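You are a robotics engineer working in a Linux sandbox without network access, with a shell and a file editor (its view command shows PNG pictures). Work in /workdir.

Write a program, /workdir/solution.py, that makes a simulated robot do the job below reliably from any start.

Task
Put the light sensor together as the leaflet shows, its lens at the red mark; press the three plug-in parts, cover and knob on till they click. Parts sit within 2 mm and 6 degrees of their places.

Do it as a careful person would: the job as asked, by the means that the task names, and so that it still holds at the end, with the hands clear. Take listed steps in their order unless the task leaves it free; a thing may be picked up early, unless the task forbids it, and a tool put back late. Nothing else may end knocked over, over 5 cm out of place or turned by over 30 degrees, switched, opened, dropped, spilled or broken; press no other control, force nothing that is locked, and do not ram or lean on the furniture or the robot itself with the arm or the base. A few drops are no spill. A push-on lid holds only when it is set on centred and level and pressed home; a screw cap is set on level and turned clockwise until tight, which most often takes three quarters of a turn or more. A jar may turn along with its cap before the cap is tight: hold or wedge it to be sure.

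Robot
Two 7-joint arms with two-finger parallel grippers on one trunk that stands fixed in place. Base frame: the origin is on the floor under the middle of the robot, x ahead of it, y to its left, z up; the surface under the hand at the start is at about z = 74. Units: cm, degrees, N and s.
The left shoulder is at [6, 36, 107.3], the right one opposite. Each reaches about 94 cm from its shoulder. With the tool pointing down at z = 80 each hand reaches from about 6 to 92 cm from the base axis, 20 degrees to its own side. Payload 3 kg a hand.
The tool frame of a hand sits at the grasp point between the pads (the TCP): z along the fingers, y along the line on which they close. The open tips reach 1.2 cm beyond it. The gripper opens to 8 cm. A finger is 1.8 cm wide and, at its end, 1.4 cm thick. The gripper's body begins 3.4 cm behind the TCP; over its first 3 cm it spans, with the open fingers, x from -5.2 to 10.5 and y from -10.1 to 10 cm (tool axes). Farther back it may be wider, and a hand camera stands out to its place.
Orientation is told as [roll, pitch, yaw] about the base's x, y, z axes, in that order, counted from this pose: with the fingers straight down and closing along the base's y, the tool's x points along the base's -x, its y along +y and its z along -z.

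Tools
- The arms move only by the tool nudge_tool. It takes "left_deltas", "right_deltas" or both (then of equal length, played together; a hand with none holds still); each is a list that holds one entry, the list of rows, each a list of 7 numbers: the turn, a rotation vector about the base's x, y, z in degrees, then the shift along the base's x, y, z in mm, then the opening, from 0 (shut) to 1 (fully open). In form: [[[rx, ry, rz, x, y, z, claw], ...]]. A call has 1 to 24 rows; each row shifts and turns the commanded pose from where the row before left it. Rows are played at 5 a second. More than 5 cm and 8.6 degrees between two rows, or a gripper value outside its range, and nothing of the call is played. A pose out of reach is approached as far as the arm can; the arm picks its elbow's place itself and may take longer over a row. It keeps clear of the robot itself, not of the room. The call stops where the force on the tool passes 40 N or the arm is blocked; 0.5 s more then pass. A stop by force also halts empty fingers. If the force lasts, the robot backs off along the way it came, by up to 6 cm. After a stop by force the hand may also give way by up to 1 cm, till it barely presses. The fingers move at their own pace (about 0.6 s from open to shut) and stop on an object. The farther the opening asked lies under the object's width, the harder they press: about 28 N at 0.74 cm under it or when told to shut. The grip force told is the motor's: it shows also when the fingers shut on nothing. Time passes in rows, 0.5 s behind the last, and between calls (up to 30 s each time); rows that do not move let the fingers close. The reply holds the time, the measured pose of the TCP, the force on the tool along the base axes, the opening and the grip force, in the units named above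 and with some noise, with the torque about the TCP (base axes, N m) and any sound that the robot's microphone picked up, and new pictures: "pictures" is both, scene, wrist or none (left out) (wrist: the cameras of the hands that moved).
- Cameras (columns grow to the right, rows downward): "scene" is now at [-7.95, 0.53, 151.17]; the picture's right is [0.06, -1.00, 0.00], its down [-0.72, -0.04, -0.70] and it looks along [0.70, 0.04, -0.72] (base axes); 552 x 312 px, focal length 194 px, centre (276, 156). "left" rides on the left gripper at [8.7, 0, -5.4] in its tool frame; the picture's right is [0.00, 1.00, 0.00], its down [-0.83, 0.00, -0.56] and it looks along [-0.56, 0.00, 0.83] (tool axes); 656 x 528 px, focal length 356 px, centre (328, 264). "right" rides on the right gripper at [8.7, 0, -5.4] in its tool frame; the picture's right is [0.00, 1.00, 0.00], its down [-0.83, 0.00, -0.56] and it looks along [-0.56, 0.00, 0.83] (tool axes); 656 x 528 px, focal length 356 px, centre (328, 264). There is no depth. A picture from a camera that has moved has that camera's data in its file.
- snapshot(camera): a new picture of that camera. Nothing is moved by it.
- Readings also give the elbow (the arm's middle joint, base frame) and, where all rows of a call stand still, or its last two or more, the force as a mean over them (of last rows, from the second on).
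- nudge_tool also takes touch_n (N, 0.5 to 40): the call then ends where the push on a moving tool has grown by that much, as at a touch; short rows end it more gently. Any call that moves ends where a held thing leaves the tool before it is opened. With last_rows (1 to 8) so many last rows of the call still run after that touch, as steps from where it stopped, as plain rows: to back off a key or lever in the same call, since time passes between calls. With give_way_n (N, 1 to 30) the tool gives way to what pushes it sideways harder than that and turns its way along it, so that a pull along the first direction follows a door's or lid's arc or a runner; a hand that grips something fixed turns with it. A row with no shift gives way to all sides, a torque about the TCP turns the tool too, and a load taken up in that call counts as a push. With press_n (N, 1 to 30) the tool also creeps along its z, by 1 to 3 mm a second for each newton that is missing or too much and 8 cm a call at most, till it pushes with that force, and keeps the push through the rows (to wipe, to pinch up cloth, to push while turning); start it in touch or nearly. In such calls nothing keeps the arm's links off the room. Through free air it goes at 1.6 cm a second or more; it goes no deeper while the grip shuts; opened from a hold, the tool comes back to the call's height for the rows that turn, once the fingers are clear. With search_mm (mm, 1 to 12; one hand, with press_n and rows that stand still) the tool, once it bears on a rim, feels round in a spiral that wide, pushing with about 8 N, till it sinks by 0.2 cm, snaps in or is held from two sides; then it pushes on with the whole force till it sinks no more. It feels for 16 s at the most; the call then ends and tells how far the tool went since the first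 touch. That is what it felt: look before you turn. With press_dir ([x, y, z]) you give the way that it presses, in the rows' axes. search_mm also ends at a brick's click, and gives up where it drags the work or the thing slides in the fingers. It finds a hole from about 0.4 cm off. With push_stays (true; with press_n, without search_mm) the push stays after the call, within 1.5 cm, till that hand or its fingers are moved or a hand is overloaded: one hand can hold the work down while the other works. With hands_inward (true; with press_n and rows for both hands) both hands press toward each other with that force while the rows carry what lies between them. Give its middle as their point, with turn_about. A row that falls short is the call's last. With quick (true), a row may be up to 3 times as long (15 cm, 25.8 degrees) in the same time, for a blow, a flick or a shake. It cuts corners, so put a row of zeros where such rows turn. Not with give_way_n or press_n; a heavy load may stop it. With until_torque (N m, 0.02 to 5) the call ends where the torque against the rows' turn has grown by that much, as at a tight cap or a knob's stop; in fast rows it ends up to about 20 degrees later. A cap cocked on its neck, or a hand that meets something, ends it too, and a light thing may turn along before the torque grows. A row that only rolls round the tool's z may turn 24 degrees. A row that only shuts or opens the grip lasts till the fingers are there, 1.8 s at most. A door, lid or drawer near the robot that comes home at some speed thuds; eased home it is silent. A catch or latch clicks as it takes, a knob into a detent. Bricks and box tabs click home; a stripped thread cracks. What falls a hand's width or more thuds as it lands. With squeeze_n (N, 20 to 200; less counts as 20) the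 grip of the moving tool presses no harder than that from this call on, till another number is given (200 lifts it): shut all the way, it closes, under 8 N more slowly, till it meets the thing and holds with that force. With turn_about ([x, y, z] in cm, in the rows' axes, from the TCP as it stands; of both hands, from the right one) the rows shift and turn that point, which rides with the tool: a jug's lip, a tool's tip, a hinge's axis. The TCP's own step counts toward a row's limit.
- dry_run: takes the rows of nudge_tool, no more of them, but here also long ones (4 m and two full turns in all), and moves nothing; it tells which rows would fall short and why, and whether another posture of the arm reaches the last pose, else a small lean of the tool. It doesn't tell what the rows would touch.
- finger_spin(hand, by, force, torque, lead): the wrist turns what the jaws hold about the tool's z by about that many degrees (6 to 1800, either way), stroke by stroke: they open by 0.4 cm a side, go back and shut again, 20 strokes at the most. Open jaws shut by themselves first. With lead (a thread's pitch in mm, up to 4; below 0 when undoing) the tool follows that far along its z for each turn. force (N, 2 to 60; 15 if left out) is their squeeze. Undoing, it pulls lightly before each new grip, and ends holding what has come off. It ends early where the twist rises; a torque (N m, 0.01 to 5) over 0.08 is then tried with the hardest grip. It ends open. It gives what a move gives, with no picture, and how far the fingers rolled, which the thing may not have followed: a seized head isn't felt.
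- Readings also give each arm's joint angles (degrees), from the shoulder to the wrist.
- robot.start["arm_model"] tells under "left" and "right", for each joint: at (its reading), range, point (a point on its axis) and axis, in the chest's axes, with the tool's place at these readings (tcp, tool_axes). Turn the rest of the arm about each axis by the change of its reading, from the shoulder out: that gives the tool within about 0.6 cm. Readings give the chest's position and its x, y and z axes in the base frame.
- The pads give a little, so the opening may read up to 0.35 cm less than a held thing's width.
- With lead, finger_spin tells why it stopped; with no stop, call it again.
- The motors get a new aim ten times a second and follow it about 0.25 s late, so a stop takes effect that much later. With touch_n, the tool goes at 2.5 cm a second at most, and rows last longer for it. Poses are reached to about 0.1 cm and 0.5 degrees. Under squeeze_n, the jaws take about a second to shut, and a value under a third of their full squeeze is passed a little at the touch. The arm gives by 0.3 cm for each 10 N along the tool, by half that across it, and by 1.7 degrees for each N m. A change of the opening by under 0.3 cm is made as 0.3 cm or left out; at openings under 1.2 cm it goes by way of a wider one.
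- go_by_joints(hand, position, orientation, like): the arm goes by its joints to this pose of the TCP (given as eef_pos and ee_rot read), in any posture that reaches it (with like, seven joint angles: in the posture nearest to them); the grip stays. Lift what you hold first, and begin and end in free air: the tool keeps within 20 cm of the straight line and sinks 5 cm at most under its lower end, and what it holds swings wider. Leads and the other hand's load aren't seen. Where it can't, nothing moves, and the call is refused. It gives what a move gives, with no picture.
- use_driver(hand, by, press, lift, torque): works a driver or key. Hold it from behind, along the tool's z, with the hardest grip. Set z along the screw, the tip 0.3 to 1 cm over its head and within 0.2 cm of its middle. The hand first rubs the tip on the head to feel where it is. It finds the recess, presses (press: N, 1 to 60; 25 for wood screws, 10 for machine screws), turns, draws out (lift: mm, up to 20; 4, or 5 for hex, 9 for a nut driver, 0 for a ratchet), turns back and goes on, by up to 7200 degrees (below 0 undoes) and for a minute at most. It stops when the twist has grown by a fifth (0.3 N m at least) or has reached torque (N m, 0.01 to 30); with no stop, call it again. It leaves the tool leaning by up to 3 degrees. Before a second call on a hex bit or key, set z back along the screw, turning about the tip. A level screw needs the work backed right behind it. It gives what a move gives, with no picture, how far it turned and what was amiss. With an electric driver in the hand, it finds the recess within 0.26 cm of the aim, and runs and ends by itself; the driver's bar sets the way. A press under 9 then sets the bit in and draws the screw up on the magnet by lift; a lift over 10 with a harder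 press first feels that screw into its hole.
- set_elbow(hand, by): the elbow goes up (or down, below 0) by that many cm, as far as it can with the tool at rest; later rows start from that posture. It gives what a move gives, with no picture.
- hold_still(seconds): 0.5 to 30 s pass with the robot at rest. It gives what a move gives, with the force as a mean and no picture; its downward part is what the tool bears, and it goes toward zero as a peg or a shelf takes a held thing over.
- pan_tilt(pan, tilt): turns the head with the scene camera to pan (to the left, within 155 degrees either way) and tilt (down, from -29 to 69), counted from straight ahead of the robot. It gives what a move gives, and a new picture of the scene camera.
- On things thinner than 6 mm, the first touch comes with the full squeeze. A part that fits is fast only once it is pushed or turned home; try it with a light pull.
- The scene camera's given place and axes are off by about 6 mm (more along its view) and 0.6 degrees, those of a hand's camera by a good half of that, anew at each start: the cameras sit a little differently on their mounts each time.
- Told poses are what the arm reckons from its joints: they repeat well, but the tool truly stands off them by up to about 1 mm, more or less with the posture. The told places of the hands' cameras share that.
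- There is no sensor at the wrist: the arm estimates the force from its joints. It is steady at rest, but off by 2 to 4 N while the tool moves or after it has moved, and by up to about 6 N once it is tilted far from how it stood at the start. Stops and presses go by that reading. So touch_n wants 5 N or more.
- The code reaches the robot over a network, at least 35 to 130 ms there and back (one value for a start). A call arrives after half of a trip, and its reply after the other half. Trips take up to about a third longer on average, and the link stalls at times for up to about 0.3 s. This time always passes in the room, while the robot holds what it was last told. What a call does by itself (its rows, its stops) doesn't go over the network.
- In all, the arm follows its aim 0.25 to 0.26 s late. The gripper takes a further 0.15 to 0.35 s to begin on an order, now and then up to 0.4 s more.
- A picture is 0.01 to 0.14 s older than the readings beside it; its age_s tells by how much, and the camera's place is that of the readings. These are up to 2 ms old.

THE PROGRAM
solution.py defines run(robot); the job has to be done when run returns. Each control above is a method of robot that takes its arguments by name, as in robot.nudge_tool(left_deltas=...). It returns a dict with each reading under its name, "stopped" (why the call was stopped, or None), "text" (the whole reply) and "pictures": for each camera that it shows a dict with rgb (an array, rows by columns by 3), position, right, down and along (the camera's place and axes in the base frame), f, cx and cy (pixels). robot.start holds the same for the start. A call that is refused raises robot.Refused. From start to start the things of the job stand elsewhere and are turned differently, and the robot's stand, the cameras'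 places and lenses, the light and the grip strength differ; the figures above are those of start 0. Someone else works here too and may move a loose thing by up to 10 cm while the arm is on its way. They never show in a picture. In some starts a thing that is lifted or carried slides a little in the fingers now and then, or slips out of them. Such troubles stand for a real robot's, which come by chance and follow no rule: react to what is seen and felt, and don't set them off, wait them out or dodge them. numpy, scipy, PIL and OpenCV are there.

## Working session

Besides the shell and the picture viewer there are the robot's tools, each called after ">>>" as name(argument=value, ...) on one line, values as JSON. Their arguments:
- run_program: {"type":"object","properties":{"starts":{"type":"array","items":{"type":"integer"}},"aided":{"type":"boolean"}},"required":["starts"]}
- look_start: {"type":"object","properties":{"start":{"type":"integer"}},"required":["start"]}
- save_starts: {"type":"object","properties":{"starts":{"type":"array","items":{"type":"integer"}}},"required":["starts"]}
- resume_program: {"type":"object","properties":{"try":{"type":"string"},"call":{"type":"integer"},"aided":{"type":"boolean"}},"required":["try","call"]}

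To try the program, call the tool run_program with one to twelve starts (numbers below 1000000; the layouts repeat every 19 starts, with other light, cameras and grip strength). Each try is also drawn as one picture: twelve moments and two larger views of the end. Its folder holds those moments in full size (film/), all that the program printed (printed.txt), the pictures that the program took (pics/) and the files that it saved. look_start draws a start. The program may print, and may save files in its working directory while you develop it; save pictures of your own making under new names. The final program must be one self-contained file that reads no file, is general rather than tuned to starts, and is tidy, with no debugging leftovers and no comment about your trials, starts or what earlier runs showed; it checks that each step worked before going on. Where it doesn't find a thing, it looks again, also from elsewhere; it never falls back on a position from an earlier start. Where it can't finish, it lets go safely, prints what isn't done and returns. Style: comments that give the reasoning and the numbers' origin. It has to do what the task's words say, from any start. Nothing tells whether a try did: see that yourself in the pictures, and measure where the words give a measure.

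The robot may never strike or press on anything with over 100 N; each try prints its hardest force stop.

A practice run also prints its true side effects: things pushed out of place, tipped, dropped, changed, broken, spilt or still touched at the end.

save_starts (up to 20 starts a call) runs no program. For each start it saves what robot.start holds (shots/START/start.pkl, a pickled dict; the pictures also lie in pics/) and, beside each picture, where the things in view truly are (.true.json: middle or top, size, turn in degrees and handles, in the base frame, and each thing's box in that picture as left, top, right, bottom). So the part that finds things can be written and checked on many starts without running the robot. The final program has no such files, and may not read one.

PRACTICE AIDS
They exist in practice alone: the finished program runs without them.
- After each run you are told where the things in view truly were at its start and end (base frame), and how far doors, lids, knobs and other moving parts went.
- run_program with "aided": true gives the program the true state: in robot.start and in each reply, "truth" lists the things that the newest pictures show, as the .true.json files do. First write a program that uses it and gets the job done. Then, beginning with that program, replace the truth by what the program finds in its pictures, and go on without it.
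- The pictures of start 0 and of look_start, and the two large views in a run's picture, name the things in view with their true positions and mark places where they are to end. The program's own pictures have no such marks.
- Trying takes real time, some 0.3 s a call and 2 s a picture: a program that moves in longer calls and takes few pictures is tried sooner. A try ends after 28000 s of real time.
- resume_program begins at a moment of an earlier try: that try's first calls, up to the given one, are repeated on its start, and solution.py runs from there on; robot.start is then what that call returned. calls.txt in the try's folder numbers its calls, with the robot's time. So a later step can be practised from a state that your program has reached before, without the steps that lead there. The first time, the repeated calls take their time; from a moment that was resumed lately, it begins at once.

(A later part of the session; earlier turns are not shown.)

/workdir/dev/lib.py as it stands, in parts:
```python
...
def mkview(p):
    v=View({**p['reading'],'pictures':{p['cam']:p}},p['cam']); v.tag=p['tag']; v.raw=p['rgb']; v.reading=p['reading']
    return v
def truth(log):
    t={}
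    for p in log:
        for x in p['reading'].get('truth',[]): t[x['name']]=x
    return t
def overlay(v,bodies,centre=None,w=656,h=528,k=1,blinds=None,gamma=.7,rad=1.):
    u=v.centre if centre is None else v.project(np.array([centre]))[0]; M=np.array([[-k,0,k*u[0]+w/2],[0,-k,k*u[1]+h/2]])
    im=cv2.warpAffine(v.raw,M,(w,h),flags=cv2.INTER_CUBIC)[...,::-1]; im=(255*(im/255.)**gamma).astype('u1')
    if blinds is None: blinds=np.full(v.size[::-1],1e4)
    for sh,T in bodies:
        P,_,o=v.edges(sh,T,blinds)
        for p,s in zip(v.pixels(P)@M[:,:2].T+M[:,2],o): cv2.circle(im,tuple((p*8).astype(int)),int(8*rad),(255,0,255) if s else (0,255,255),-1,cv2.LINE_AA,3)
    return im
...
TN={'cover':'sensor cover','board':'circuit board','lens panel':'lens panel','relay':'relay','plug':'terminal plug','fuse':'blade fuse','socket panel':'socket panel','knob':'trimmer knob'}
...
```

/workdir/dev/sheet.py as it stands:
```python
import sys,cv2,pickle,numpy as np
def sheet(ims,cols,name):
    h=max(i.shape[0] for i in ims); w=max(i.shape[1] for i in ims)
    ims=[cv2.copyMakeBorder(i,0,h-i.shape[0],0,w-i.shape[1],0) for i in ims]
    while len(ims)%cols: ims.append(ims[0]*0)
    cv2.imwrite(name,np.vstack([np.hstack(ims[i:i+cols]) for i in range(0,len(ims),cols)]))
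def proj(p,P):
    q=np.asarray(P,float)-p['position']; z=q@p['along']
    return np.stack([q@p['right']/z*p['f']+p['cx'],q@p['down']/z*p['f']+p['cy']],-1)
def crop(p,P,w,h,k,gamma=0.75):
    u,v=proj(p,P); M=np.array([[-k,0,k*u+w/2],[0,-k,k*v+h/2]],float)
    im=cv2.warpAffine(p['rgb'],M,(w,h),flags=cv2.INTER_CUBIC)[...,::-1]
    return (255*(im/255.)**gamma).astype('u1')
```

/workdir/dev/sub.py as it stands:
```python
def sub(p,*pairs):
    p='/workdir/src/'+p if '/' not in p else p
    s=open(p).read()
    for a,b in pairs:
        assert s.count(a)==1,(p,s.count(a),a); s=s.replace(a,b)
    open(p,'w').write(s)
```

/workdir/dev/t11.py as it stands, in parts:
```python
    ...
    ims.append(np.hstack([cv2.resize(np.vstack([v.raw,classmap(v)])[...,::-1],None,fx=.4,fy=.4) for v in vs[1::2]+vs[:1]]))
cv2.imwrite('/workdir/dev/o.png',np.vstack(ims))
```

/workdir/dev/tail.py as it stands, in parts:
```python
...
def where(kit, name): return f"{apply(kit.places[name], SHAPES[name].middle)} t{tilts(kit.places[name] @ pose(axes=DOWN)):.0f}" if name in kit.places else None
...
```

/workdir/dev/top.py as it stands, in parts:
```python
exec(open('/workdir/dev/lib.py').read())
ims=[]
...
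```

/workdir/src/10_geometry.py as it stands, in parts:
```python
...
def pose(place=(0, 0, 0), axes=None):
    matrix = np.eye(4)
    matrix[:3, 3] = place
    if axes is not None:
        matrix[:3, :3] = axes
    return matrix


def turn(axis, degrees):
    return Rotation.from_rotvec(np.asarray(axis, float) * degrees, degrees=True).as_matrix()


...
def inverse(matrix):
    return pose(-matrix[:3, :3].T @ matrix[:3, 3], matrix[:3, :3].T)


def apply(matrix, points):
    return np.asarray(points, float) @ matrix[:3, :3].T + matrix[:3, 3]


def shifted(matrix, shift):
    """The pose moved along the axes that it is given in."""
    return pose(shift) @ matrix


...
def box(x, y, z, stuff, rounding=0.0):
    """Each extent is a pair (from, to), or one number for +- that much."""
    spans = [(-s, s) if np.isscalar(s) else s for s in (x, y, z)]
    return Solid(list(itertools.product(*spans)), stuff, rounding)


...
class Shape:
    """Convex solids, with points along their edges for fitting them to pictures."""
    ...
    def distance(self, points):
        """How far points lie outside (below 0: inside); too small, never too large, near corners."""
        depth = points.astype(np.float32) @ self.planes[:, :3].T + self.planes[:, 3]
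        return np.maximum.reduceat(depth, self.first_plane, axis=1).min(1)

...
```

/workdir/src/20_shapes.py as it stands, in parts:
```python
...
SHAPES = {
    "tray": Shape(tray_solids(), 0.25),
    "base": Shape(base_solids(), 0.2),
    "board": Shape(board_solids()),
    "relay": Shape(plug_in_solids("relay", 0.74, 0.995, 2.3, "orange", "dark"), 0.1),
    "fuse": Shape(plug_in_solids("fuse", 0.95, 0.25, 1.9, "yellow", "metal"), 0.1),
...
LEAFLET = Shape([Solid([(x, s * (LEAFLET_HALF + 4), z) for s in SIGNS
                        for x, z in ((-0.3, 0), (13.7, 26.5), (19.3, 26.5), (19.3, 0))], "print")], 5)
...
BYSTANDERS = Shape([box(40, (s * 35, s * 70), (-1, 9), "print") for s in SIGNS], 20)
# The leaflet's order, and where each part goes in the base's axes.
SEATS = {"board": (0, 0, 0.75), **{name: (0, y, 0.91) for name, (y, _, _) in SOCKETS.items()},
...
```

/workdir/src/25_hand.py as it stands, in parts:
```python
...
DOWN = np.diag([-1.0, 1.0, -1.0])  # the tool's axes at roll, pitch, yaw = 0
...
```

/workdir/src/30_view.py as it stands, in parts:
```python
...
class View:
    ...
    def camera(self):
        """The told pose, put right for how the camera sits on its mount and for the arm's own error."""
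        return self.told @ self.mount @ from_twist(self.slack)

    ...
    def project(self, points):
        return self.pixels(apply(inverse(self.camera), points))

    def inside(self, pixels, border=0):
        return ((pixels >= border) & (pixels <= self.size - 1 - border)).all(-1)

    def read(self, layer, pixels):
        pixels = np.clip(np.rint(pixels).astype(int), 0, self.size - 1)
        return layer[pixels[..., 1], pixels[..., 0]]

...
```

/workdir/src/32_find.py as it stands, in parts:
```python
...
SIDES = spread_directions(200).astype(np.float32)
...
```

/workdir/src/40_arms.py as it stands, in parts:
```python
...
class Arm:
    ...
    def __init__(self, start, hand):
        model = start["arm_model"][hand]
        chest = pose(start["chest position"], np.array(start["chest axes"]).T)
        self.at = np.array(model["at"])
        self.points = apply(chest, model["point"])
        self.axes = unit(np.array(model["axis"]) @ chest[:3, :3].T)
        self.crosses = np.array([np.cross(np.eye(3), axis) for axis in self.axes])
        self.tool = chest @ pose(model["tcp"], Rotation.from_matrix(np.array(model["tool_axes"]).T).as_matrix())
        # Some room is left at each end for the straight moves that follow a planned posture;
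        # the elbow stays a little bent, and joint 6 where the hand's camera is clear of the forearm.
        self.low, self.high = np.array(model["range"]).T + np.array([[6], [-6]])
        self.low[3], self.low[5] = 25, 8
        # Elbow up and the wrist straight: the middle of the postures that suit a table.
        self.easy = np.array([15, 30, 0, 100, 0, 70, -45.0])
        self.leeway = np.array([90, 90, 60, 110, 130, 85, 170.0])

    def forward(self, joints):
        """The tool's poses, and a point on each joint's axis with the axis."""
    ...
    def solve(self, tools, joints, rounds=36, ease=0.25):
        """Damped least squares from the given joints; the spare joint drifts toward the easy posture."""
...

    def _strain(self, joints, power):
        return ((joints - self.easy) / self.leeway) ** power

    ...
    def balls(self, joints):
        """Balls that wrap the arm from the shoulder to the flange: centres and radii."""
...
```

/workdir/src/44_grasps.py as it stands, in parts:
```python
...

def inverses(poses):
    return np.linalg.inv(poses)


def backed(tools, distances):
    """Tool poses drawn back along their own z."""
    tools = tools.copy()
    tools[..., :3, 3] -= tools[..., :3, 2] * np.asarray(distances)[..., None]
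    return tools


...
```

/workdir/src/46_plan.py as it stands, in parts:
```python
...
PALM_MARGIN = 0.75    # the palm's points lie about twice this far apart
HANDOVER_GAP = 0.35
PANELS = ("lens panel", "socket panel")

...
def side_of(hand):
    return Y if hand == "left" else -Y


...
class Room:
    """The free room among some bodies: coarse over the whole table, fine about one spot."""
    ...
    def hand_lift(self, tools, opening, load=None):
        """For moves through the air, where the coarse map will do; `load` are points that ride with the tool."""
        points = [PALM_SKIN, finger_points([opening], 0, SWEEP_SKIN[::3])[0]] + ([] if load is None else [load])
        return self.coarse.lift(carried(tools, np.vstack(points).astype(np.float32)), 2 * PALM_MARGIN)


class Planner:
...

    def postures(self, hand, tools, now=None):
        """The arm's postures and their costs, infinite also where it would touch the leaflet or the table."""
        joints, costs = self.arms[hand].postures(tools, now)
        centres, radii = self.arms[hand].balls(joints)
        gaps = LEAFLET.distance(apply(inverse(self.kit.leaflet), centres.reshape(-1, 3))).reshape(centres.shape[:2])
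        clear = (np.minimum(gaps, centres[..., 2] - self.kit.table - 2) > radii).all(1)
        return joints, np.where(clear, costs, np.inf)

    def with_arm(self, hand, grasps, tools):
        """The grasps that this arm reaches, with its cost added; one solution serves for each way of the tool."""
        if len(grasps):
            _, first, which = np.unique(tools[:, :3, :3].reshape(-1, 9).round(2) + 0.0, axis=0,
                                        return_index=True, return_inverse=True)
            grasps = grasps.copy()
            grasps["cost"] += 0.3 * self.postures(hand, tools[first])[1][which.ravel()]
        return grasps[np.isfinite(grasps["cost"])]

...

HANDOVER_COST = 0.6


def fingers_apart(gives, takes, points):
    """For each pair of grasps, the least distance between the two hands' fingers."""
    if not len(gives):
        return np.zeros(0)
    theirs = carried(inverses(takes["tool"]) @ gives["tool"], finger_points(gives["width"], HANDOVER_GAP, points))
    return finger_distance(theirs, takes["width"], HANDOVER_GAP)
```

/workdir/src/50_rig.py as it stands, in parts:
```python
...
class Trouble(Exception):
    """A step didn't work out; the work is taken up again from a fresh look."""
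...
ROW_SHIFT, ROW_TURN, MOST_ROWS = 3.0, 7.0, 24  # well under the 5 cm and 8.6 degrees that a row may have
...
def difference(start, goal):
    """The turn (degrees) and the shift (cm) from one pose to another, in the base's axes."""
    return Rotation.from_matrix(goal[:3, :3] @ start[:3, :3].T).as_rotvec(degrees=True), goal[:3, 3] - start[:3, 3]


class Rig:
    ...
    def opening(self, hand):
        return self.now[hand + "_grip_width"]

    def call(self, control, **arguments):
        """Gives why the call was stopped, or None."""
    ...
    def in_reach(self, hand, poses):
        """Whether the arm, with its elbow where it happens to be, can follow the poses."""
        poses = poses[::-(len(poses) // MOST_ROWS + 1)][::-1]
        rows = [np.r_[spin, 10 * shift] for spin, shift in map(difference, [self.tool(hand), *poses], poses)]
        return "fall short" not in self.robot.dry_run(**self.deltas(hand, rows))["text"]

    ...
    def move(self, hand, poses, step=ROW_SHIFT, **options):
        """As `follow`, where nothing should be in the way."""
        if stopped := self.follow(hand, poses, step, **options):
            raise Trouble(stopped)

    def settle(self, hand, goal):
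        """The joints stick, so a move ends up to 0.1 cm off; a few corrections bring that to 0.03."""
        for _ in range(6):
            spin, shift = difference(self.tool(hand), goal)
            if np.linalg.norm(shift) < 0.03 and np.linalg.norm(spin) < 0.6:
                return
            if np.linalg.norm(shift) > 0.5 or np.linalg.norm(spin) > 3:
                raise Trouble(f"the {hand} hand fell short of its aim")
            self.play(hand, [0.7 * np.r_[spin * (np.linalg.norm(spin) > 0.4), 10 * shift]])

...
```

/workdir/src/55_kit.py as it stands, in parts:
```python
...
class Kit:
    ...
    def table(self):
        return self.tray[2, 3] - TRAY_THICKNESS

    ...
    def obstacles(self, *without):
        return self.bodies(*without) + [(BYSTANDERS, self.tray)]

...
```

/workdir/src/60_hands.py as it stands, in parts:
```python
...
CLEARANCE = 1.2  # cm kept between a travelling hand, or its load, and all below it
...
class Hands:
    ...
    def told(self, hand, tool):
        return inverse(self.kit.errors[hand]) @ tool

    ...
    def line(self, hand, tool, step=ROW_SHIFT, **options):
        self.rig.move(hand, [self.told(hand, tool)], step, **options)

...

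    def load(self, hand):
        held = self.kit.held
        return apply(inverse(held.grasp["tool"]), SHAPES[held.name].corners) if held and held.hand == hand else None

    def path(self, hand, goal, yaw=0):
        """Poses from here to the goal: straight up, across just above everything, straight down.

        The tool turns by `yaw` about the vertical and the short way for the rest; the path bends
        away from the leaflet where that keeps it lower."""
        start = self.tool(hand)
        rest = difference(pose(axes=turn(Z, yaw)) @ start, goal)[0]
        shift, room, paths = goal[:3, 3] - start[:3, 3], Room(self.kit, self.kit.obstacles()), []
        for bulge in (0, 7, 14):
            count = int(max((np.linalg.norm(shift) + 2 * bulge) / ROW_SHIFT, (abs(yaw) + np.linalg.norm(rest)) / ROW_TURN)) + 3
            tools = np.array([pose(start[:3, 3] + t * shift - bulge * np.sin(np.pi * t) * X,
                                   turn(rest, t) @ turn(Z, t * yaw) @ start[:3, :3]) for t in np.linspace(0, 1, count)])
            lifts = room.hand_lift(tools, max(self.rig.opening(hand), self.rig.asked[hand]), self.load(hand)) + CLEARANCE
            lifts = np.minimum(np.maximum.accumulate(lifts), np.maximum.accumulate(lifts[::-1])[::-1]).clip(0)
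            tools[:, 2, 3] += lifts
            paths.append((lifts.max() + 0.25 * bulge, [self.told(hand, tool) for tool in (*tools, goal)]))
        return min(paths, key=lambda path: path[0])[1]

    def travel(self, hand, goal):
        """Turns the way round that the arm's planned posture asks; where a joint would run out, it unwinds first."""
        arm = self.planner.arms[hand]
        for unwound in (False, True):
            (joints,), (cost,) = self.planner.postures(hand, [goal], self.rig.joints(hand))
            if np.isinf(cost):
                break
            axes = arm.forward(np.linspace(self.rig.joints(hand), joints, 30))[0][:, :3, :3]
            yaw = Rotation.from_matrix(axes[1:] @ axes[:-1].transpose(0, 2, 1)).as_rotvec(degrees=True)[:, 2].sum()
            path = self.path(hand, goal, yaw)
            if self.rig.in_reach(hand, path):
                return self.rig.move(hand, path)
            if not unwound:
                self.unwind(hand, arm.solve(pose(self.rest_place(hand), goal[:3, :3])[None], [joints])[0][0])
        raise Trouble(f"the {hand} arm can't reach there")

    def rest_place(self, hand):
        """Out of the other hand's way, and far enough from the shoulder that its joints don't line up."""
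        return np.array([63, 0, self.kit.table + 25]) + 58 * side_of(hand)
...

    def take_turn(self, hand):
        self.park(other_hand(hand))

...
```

```bash
cd /workdir; cat dev/sub.py dev/data.py; cat > /tmp/e.py <<'EOF'
exec(open('/workdir/dev/sub.py').read())
sub('40_arms.py',
("self.low[3], self.low[5] = 25, 8", "self.low[3], self.low[5] = 42, 8"),
('''    def _strain(self''', '''    def trace(self, joints, tools):
        """The postures that the arm goes through on following the poses with the least motion, or None."""
        passed = [joints]
        for tool in tools:
            (joints,), (reached,) = self.solve(tool[None], [joints], 4, 0)
            if not reached or np.abs(joints - passed[-1]).max() > 45:
                return None
            passed.append(joints)
        return np.array(passed[1:])

    def swing(self, start, goal):
        """How far the tool turns about the vertical while the joints go evenly from one posture to another."""
        axes = self.forward(np.linspace(start, goal, 30))[0][:, :3, :3]
        return Rotation.from_matrix(axes[1:] @ axes[:-1].transpose(0, 2, 1)).as_rotvec(degrees=True)[:, 2].sum()

    def _strain(self'''))
sub('20_shapes.py',
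('''# The leaflet's order''', '''# The table stands in a corner: the walls are this far ahead of the kit board's middle and to its right.
WALL_AHEAD, WALL_RIGHT = 40, 72
# A loose part may have been moved unseen, so what travels also stays above the height that those have.
STRAYS = Shape([box(25, 35, (0, 2.2), "print")], 20)
# The leaflet's order'''))
sub('46_plan.py',
('''    def postures(self, hand, tools, now=None):
        """The arm's postures and their costs, infinite also where it would touch the leaflet or the table."""
        joints, costs = self.arms[hand].postures(tools, now)
        centres, radii = self.arms[hand].balls(joints)
        gaps = LEAFLET.distance(apply(inverse(self.kit.leaflet), centres.reshape(-1, 3))).reshape(centres.shape[:2])
        clear = (np.minimum(gaps, centres[..., 2] - self.kit.table - 2) > radii).all(1)
        return joints, np.where(clear, costs, np.inf)
''','''    def clearance(self, hand, joints):
        """For each posture, the arm's distance from the leaflet, the table and the walls."""
        centres, radii = self.arms[hand].balls(joints)
        x, y, z = np.moveaxis(centres - self.kit.tray[:3, 3], -1, 0)
        leaflet = LEAFLET.distance(apply(inverse(self.kit.leaflet), centres.reshape(-1, 3))).reshape(x.shape)
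        return (np.min([leaflet, z - 1, WALL_AHEAD - x, WALL_RIGHT + y], 0) - radii).min(1)

    def postures(self, hand, tools, now=None):
        joints, costs = self.arms[hand].postures(tools, now)
        return joints, np.where(self.clearance(hand, joints) > 0, costs, np.inf)
'''),
('''            grasps["cost"] += 0.3 * self.postures(hand, tools[first])[1][which.ravel()]
''','''            joints, costs = self.postures(hand, tools[first])
            joints, reached = self.arms[hand].solve(shifted(backed(tools[first], APPROACH), 2 * Z), joints, 6, 0)
            grasps["cost"] += np.where(reached & (self.clearance(hand, joints) > 0), 0.3 * costs, np.inf)[which.ravel()]
'''),
('''HANDOVER_GAP = 0.35
''','''APPROACH = 3.5        # cm that the fingers come in along themselves; the palm begins that far back
HANDOVER_GAP, HANDOVER_COST = 0.35, 0.6
'''),
('''HANDOVER_COST = 0.6


def fingers_apart''','''def fingers_apart'''),
("inverses(", "np.linalg.inv("))
s=open('/workdir/src/44_grasps.py').read()
s=s.replace('''def inverses(poses):
    return np.linalg.inv(poses)


''','').replace("inverses(","np.linalg.inv(")
open('/workdir/src/44_grasps.py','w').write(s)
sub('50_rig.py',
('''            raise Trouble(stopped)
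''','''            raise Trouble(stopped)
        spin, shift = difference(self.tool(hand), poses[-1])
        if np.linalg.norm(shift) > 0.6 or np.linalg.norm(spin) > 4:
            raise Trouble(f"the {hand} hand fell short of its aim")
'''),
('''            if np.linalg.norm(shift) > 0.5 or np.linalg.norm(spin) > 3:
                raise Trouble(f"the {hand} hand fell short of its aim")
''',''),
('''    def settle(self''','''    def repose(self, hand, tool, joints):
        angles = Rotation.from_matrix(tool[:3, :3] @ DOWN).as_euler("xyz", degrees=True)
        self.call("go_by_joints", hand=hand, position=tool[:3, 3].tolist(), orientation=angles.tolist(), like=joints.tolist())

    def settle(self'''))
s=open('/workdir/src/60_hands.py').read()
a=s.index("    def load(self"); b=s.index("    def take_turn")
s=s[:a]+'''    def load(self, hand):
        """Points that ride with the tool; with the grasp unknown, all round it as far as the part could reach."""
        held = self.kit.held
        if not held or held.hand != hand:
            return None
        shape = SHAPES[held.name]
        return 2 * shape.radius * SIDES if held.grasp is None else apply(inverse(held.grasp["tool"]), shape.corners)

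    def path(self, hand, start, goal, yaw):
        """Poses from start to goal: straight up, across just above everything, straight down.

        The tool turns by `yaw` about the vertical and the short way for the rest; the path bends
        away from the leaflet where that keeps it lower."""
        rest = difference(pose(axes=turn(Z, yaw)) @ start, goal)[0]
        shift, room, paths = goal[:3, 3] - start[:3, 3], Room(self.kit, self.kit.obstacles() + [(STRAYS, self.kit.tray)]), []
        for bulge in (0, 7, 14):
            count = int(max((np.linalg.norm(shift) + 2 * bulge) / ROW_SHIFT, (abs(yaw) + np.linalg.norm(rest)) / ROW_TURN)) + 3
            tools = np.array([pose(start[:3, 3] + t * shift - bulge * np.sin(np.pi * t) * X,
                                   turn(rest, t) @ turn(Z, t * yaw) @ start[:3, :3]) for t in np.linspace(0, 1, count)])
            lifts = room.hand_lift(tools, max(self.rig.opening(hand), self.rig.asked[hand]), self.load(hand)) + CLEARANCE
            lifts = np.minimum(np.maximum.accumulate(lifts), np.maximum.accumulate(lifts[::-1])[::-1]).clip(0)
            tools[:, 2, 3] += lifts
            paths.append((lifts.max() + 0.25 * bulge, [self.told(hand, tool) for tool in (*tools, goal)]))
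        return min(paths, key=lambda path: path[0])[1]

    def ends_in(self, hand, joints, path):
        """The posture that a path leads to; None if a joint runs out or the arm grazes something on the way."""
        passed = self.planner.arms[hand].trace(joints, path)
        if passed is not None and self.planner.clearance(hand, passed).min() > min(-1, self.planner.clearance(hand, joints)[0] - 1):
            return passed[-1]

    def take_path(self, hand, path):
        possible = self.ends_in(hand, self.rig.joints(hand), path) is not None and self.rig.in_reach(hand, path)
        if possible:
            self.rig.move(hand, path)
        return possible

    def travel(self, hand, goal):
        """Straight there if the arm can; else by way of its resting place, where it takes up a fitting posture."""
        arm, now = self.planner.arms[hand], self.rig.joints(hand)
        (joints,), (cost,) = self.planner.postures(hand, [goal], now)
        if np.isfinite(cost):
            if self.take_path(hand, self.path(hand, self.tool(hand), goal, arm.swing(now, joints))):
                return
            for back in self.ways_to_rest(hand, goal, joints):
                if (posture := self.ends_in(hand, joints, back)) is not None:
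                    self.park(hand, posture)
                    if self.take_path(hand, back[-2::-1] + [self.told(hand, goal)]):
                        return
        raise Trouble(f"the {hand} arm can't reach there")

    def rest_pose(self, hand):
        """Out of the other hand's way, above the things beside the kit, and a forearm's breadth from the wall."""
        return pose(np.array([54, self.kit.tray[1, 3], self.kit.table + 22]) + 48 * side_of(hand), DOWN)

    def ways_to_rest(self, hand, tool, joints):
        """Paths to the resting place that end with the fingers down, some with part of the turn left undone."""
        rest = self.rest_pose(hand)
        yaw = self.planner.arms[hand].swing(joints, self.planner.postures(hand, [rest])[0][0])
        for undone in (0, 50, -50, 100, -100):
            yield self.path(hand, tool, rest @ pose(axes=turn(Z, undone)), yaw - undone)

    def park(self, hand, posture=None):
        """Goes to the resting place and there, far from everything, by the joints into an easy or a given posture."""
        rest = self.rest_pose(hand)
        if np.linalg.norm((self.tool(hand) - rest)[:3, 3]) > 3:
            if not any(self.take_path(hand, path) for path in self.ways_to_rest(hand, self.tool(hand), self.rig.joints(hand))):
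                self.line(hand, shifted(self.tool(hand), 12 * Z - 6 * X))
        if posture is None:
            posture = self.planner.postures(hand, [rest])[0][0]
        if np.abs(posture - self.rig.joints(hand)).max() > 10:
            self.rig.repose(hand, self.planner.arms[hand].forward(posture)[0][0], posture)

'''+s[b:]
open('/workdir/src/60_hands.py','w').write(s)
EOF
python /tmp/e.py; grep -n "3\.5" src/70_work.py
```

```text
def sub(p,*pairs):
    p='/workdir/src/'+p if '/' not in p else p
    s=open(p).read()
    for a,b in pairs:
        assert s.count(a)==1,(p,s.count(a),a); s=s.replace(a,b)
    open(p,'w').write(s)
import glob,pickle
def load(s):
    f=sorted(glob.glob(f'/workdir/runs/00[5-7]_start{s}/log.pkl'))[0]
    return pickle.load(open(f,'rb'))
STARTS=list(range(19,38))
10:ENTRY = {"board": 0.7, **dict.fromkeys(SOCKETS, 0.6), "lens panel": 3.52, "socket panel": 3.52, "cover": 2.42, "knob": 0.85}
66:        self.travel(hand, backed(self.kit.places[name] @ grasp["tool"], 3.5))
86:        self.exactly(hand, backed(goal, min(clear, 3.5)))
90:            self.line(hand, backed(goal, 3.5), 1)
105:        self.line(hand, backed(self.tool(hand), 3.5), 0.7)
122:            for tool in (stage @ pose(3 * Y), stage @ pose(-3 * Y), stage @ pose(3.5 * Z)):
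```

```bash
cd /workdir; ls runs | tail -20; grep -v "^ *[0-9]* *\(CALL\|probe\|grip\)" runs/012_start20/log.txt | cut -c1-170 | head -120
```

```text
006_start28
006_start29
007_start30
007_start31
007_start32
007_start33
007_start34
007_start35
007_start36
007_start37
008_start0
009_start1
010_start1
011_start1
012_start19
012_start20
012_start26
012_start28
012_start32
012_start37
  0 SURVEY
 30 cal [69.05 -0.97 74.79 -0.02 -0.12  0.02] [ 0.   -0.    0.01  0.02 -0.02 -0.  ] [88.49  2.51 74.    0.1   0.    0.46]
 30 find board [73.56 11.56 77.71] t0 0.62/0.65/1.00 0.45/0.45/0.59
 30 find cover [78.18 -3.38 76.15] t0 0.41/0.74/1.00 0.33/0.38/0.58
 30 find lens panel [66.52 16.08 75.31] t90 0.61/0.71/1.00 0.61/0.79/1.00
 30 find relay [68.05  7.25 75.52] t89 0.59/0.81/1.00 0.51/0.58/0.71
 30 find plug [63.9   9.52 75.3 ] t90 0.65/0.81/1.00 0.38/0.60/0.49
 30 find fuse [ 76.75 -20.7   75.07] t91 0.80/0.80/1.00 0.40/0.64/0.43
 30 find socket panel [77.61  8.88 75.77] t139 0.72/0.77/1.00 0.67/0.80/0.99
 30 find knob [69.86 -9.49 75.46] t0 0.49/0.88/1.00 -0.24/0.41/-0.32
 30 INSTALL board
 42 refit board True [73.55 11.55 77.7 ] t0 0.62/0.60/1.00 0.44/0.40/0.60 
 42 route board 0.28 left x1.4 c0.12 g0.50 s0.00 > x1.4 c0.12 g0.35 s0.00 t0
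 42 PICK board left
 57   hold board fit 12.6/0.76/0.26 [ 0.02 -0.    0.    0.03  0.08  0.02] c0.11
 57 route board 0.27 left x1.4 c0.11 g0.50 s0.00 > x1.4 c0.11 g0.35 s0.00 t0
 57 INSERT
 60   hold board fit 11.6/0.67/0.61 [ 0.05 -0.   -0.02 -0.22 -0.13 -0.13] c0.12
 68   hold board fit 11.7/0.61/0.32 [-0.01 -0.01 -0.   -0.09  0.2  -0.04] c0.12
 83 refit board True [69.02 -0.95 77.7 ] t0 0.66/0.62/1.00 0.39/0.33/0.43 [0.03 0.05 0.31]
 83 INSTALL relay
 95 refit relay True [68.05  7.23 75.52] t90 0.66/0.81/1.00 0.53/0.54/0.63 
 95 route relay 1.70 left y2.0 c0.23 g0.50 s0.08 > x1.5 c0.27 g0.35 s0.00 t0 H
 95 PICK relay left
110   hold relay fit 1.8/0.51/0.70 [-0.   -0.    0.04 -0.23  0.52  0.14] c0.21
110 route relay 1.67 left y2.0 c0.21 g0.50 s0.08 > x1.5 c0.27 g0.35 s0.00 t0 H
110 HAND_OVER
113   hold relay fit 0.2/0.09/0.23 [-0.01 -0.    0.    0.09 -0.08 -0.16] c0.21
136   hold relay fit 1.7/0.46/0.38 [-0.   -0.    0.03 -0.12  1.22  0.14] c0.27
136 route relay 0.43 right x1.5 c0.27 g0.35 s0.00 > x1.5 c0.27 g0.35 s0.00 t1
136 INSERT
139   hold relay fit 3.3/0.79/0.81 [-0.02  0.   -0.31  0.01 -1.07 -0.01] c0.70
147   hold relay fit 1.6/0.51/0.71 [ 0.01 -0.    0.01 -0.29 -0.65  0.17] c0.67
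161   push right way 0.18 True moved [ 0.06  0.01 -0.11] maxF 18.9 [1.4, -0.2, 3.4]
174 refit relay True [69.06  1.53 76.92] t1 0.87/0.71/1.00 0.75/0.31/0.63 [0.02 0.06 0.74]
174 INSTALL fuse
185 refit fuse True [ 76.76 -20.7   75.05] t90 0.86/0.72/1.00 0.38/0.49/0.36 
185 route fuse 4.20 right x1.9 c1.95 g0.50 s0.09 > x1.9 c0.57 g0.35 s0.00 t15 H
185 PICK fuse right
200   hold fuse fit 1.9/0.73/0.72 [ 0.05  0.03  0.12  1.12  0.87 -0.44] c0.71
200 PUT_DOWN
214 refit fuse True [ 68.03 -19.27  75.04] t90 0.83/0.73/1.00 0.36/0.47/0.30 
214 route fuse 4.17 right x1.9 c1.92 g0.50 s0.08 > x1.9 c0.57 g0.35 s0.00 t15 H
214 PICK fuse right
229   hold fuse fit 1.2/0.55/0.79 [ 0.03  0.    0.11  0.87  0.31 -0.6 ] cinf
229 route fuse 6.06 right x1.9 cinf g0.50 s0.08 > x1.9 c0.57 g0.35 s0.00 t15 H
229 HAND_OVER
232   hold fuse fit 0.2/0.20/0.49 [-0.05  0.   -0.01 -0.1   0.28  0.07] c1.96
249 !! fuse: stopped in row 16 (right hand): the force on the tool passed its limit at 40 N (the readings are from after the stop); the commanded pose is now the measured
250   hold fuse fit 1.4/0.61/0.27 [ 0.01 -0.01 -0.01 -0.3  -0.11  0.2 ] c0.57
250 route fuse 0.79 left x1.9 c0.57 g0.35 s0.00 > x1.9 c0.57 g0.35 s0.00 t15
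250 INSERT
251   NOREACH left [  68.98   -3.03   81.94 -120.   -119.    -15.99] [ 12.1  34.9  11.6 114.8  68.1  55.8  72.1]
257   hold fuse fit 1.3/0.55/0.69 [ 0.05  0.   -0.02  0.08 -1.74  0.02] c0.58
265   hold fuse fit 0.8/0.63/0.85 [ 0.03  0.   -0.01  0.03 -0.87 -0.01] c0.59
276   hold fuse fit 0.8/0.62/0.84 [ 0.01  0.   -0.01  0.09  0.02 -0.06] c0.60
293   push left way 0.33 True moved [ 0.03 -0.02 -0.2 ] maxF 18.5 [3.6, -1.0, 1.1]
309 refit fuse True [69.01 -2.54 76.75] t0 0.62/0.68/1.00 0.33/0.44/0.44 [0.03 0.09 1.19]
309 INSTALL plug
320 refit plug True [63.91  9.54 75.31] t90 0.77/0.65/1.00 0.38/0.51/0.43 
320 route plug 2.05 right x2.0 c0.42 g0.50 s0.34 > x2.0 c0.41 g0.35 s0.00 t15 H
320 PICK plug right
332   hold plug fit 2.8/0.73/0.73 [-0.02  0.    0.05  0.08  0.04  0.01] c0.39
332 route plug 1.98 right x2.0 c0.39 g0.50 s0.34 > x2.0 c0.41 g0.35 s0.00 t15 H
332 HAND_OVER
335   hold plug fit 2.4/0.63/0.63 [ 0.01  0.   -0.01  0.04 -0.28  0.03] c0.40
355 !! plug: stopped in row 19 (right hand): the arm was blocked; the commanded pose is now the measured one
356   hold plug fit 2.3/0.56/0.75 [ 0.05 -0.    0.01  0.05 -2.32 -0.1 ] c0.39
356 route plug 0.65 left x2.0 c0.39 g0.35 s0.00 > x2.0 c0.39 g0.35 s0.00 t17
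356 INSERT
359   hold plug fit 3.5/0.85/0.62 [ 0.   -0.   -0.02  0.05  0.35 -0.11] c0.41
367   hold plug fit 1.2/0.80/0.67 [-0.02 -0.01  0.02 -0.14  0.3  -0.07] c0.39
381   push left way 0.16 True moved [ 0.05  0.02 -0.11] maxF 19.9 [0.4, -1.9, 5.0]
397 refit plug True [69.04 -4.26 76.83] t0 0.64/0.66/1.00 0.35/0.31/0.47 [0.03 0.07 0.43]
397 INSTALL lens panel
411 refit lens panel True [66.53 16.06 75.3 ] t90 0.74/0.76/1.00 0.71/0.60/0.85 
411 route lens panel 2.35 right x2.2 c0.83 g0.50 s0.00 > y0.3 c0.36 g0.35 s0.01 t0 H
411 PICK lens panel right
429   hold lens panel fit 0.8/0.21/0.18 [-0.03 -0.02  0.02 -0.27  0.6  -0.29] c0.72
429 route lens panel 2.12 right x2.2 c0.72 g0.50 s0.00 > y0.3 c0.36 g0.35 s0.01 t0 H
429 HAND_OVER
432   hold lens panel fit -0.6/-0.20/0.39 [-0.01 -0.01  0.01 -0.16 -0.23 -0.26] c0.71
454 !! lens panel: stopped in row 18 (right hand): the arm was blocked (hand on something outside); the commanded pose is now the measured one
455   hold lens panel fit 2.0/0.78/0.79 [-0.04  0.01 -0.03 -0.25  0.25 -0.29] c0.44
455 route lens panel 0.64 left y0.3 c0.44 g0.35 s0.01 > y0.3 c0.44 g0.35 s0.00 t0
455 INSERT
459   hold lens panel fit 2.0/0.81/0.75 [ 0.01 -0.   -0.01 -0.18 -0.18  0.05] c0.45
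466   hold lens panel fit 2.0/0.83/0.74 [ 0.    0.   -0.   -0.03 -0.11  0.09] c0.46
478 !! lens panel: stopped in row 3 (right hand): the arm was blocked (hand on something outside); the commanded pose is now the measured one
479 !! lens panel: stopped in row 3 (right hand): the arm was blocked; the commanded pose is now the measured one
480 !! lens panel: stopped in row 3 (right hand): the arm was blocked; the commanded pose is now the measured one
481 !! lens panel: stopped in row 3 (right hand): the arm was blocked (hand on something outside); the commanded pose is now the measured one
482 !! lens panel: stopped in row 3 (right hand): the arm was blocked (hand on something outside); the commanded pose is now the measured one
483 !! lens panel: stopped in row 3 (right hand): the arm was blocked; the commanded pose is now the measured one
484 !! lens panel: stopped in row 3 (right hand): the arm was blocked; the commanded pose is now the measured one
485 !! lens panel: stopped in row 3 (right hand): the arm was blocked; the commanded pose is now the measured one
486 !! lens panel: stopped in row 3 (right hand): the arm was blocked; the commanded pose is now the measured one
487 !! lens panel: stopped in row 3 (right hand): the arm was blocked (hand on something outside); the commanded pose is now the measured one
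488 !! lens panel: stopped in row 3 (right hand): the arm was blocked; the commanded pose is now the measured one
489 !! lens panel: stopped in row 3 (right hand): the arm was blocked; the commanded pose is now the measured one
490 !! lens panel: stopped in row 3 (right hand): the arm was blocked; the commanded pose is now the measured one
491 !! lens panel: stopped in row 3 (right hand): the arm was blocked (hand on something outside); the commanded pose is now the measured one
492 !! lens panel: stopped in row 3 (right hand): the arm was blocked (hand on something outside); the commanded pose is now the measured one
493 !! lens panel: stopped in row 3 (right hand): the arm was blocked (hand on something outside); the commanded pose is now the measured one
494 !! lens panel: stopped in row 3 (right hand): the arm was blocked (hand on something outside); the commanded pose is now the measured one
494 !! Not done: lens panel
497 Traceback (most recent call last):
  File "solution.py", line 2077, in run
    _run(robot)
    ~~~~^^^^^^^
  File "solution.py", line 2017, in run
    work.park(hand)
    ~~~~~~~~~^^^^^^
  File "solution.py", line 1649, in park
    self.unwind(hand, self.planner.arms[hand].postures([pose(self.rest_place(hand), DOWN)])[0][0])
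    ~~~~~~~~~~~^^^^^^^^^^^^^^^^^^^^^^^^^^^^^^^^^^^^^^^^^^^^^^^^^^^^^^^^^^^^^^^^^^^^^^^^^^^^^^^^^^^
  File "solution.py", line 1642, in unwind
    self.rig.move(hand, self.path(hand, pose(self.rest_place(hand), self.tool(hand)[:3, :3])))
    ~~~~~~~~~~~~~^^^^^^^^^^^^^^^^^^^^^^^^^^^^^^^^^^^^^^^^^^^^^^^^^^^^^^^^^^^^^^^^^^^^^^^^^^^^^
  File "solution.py", line 1398, in move
```

```bash
cd /workdir; cat dev/top.py; cat > dev/zoom.py <<'EOF'
# zoom.py START:part ... : two survey pictures about a part
exec(open('/workdir/dev/lib.py').read())
ims=[]
for a in sys.argv[1:]:
    s,n=a.split(':'); s=int(s); name=[k for k in TN if k.startswith(n)][0]
    log=load(s); tr=truth(log); c=np.array(tr[TN[name]]['centre']); vs=[mkview(p) for p in log[3:]]
    vs=[v for v in vs if v.inside(v.project([c]),30)[0]]; vs.sort(key=lambda v:np.linalg.norm(v.camera[:3,3]-c))
    for v in vs[:2]:
        d=np.linalg.norm(v.camera[:3,3]-c); im=overlay(v,[],c,w=420,h=340,k=d*.1); cv2.putText(im,a,(5,20),0,.7,(0,0,255),2); ims.append(im)
while len(ims)%4: ims.append(ims[0]*0)
cv2.imwrite('/workdir/dev/o.png',np.vstack([np.hstack(ims[i:i+4]) for i in range(0,len(ims),4)]))
EOF
python dev/zoom.py 24:fuse 25:socket 31:plug 36:plug 22:fuse 21:relay 23:relay 35:plug
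```

```text
exec(open('/workdir/dev/lib.py').read())
ims=[]
for s in [int(a) for a in sys.argv[1:]]:
    log,vs,T,B=scene(s)
    xs=T[0,3]+np.arange(17,-14,-.05); ys=T[1,3]+np.arange(28,-28,-.05)
    vs=[v for v in vs if v.tag=='survey']
    bl=[v.blinds([]) for v in vs]
    grid=np.stack([*np.meshgrid(xs,ys,indexing='ij'),np.full((len(xs),len(ys)),75.6)],-1)
    best=np.zeros(grid.shape[:2])-9; im=np.zeros(grid.shape,'u1')
    for v,b in zip(vs,bl):
        loc=apply(inverse(v.camera),grid); px=v.pixels(loc); seen=v.inside(px)&(loc[...,2]<v.read(b,px))
        q=np.where(seen,unit(v.camera[:3,3]-grid)[...,2],-9)
        m=q>best; best[m]=q[m]; im[m]=v.read(v.raw,px)[m]
    im=cv2.resize(im[...,::-1],None,fx=.55,fy=.55,interpolation=cv2.INTER_AREA); cv2.putText(im,str(s),(5,25),0,.8,(0,0,255),2); ims.append(im)
while len(ims)%3: ims.append(ims[0]*0)
cv2.imwrite('v/a.png',np.vstack([np.hstack(ims[i:i+3]) for i in range(0,len(ims),3)]))
```

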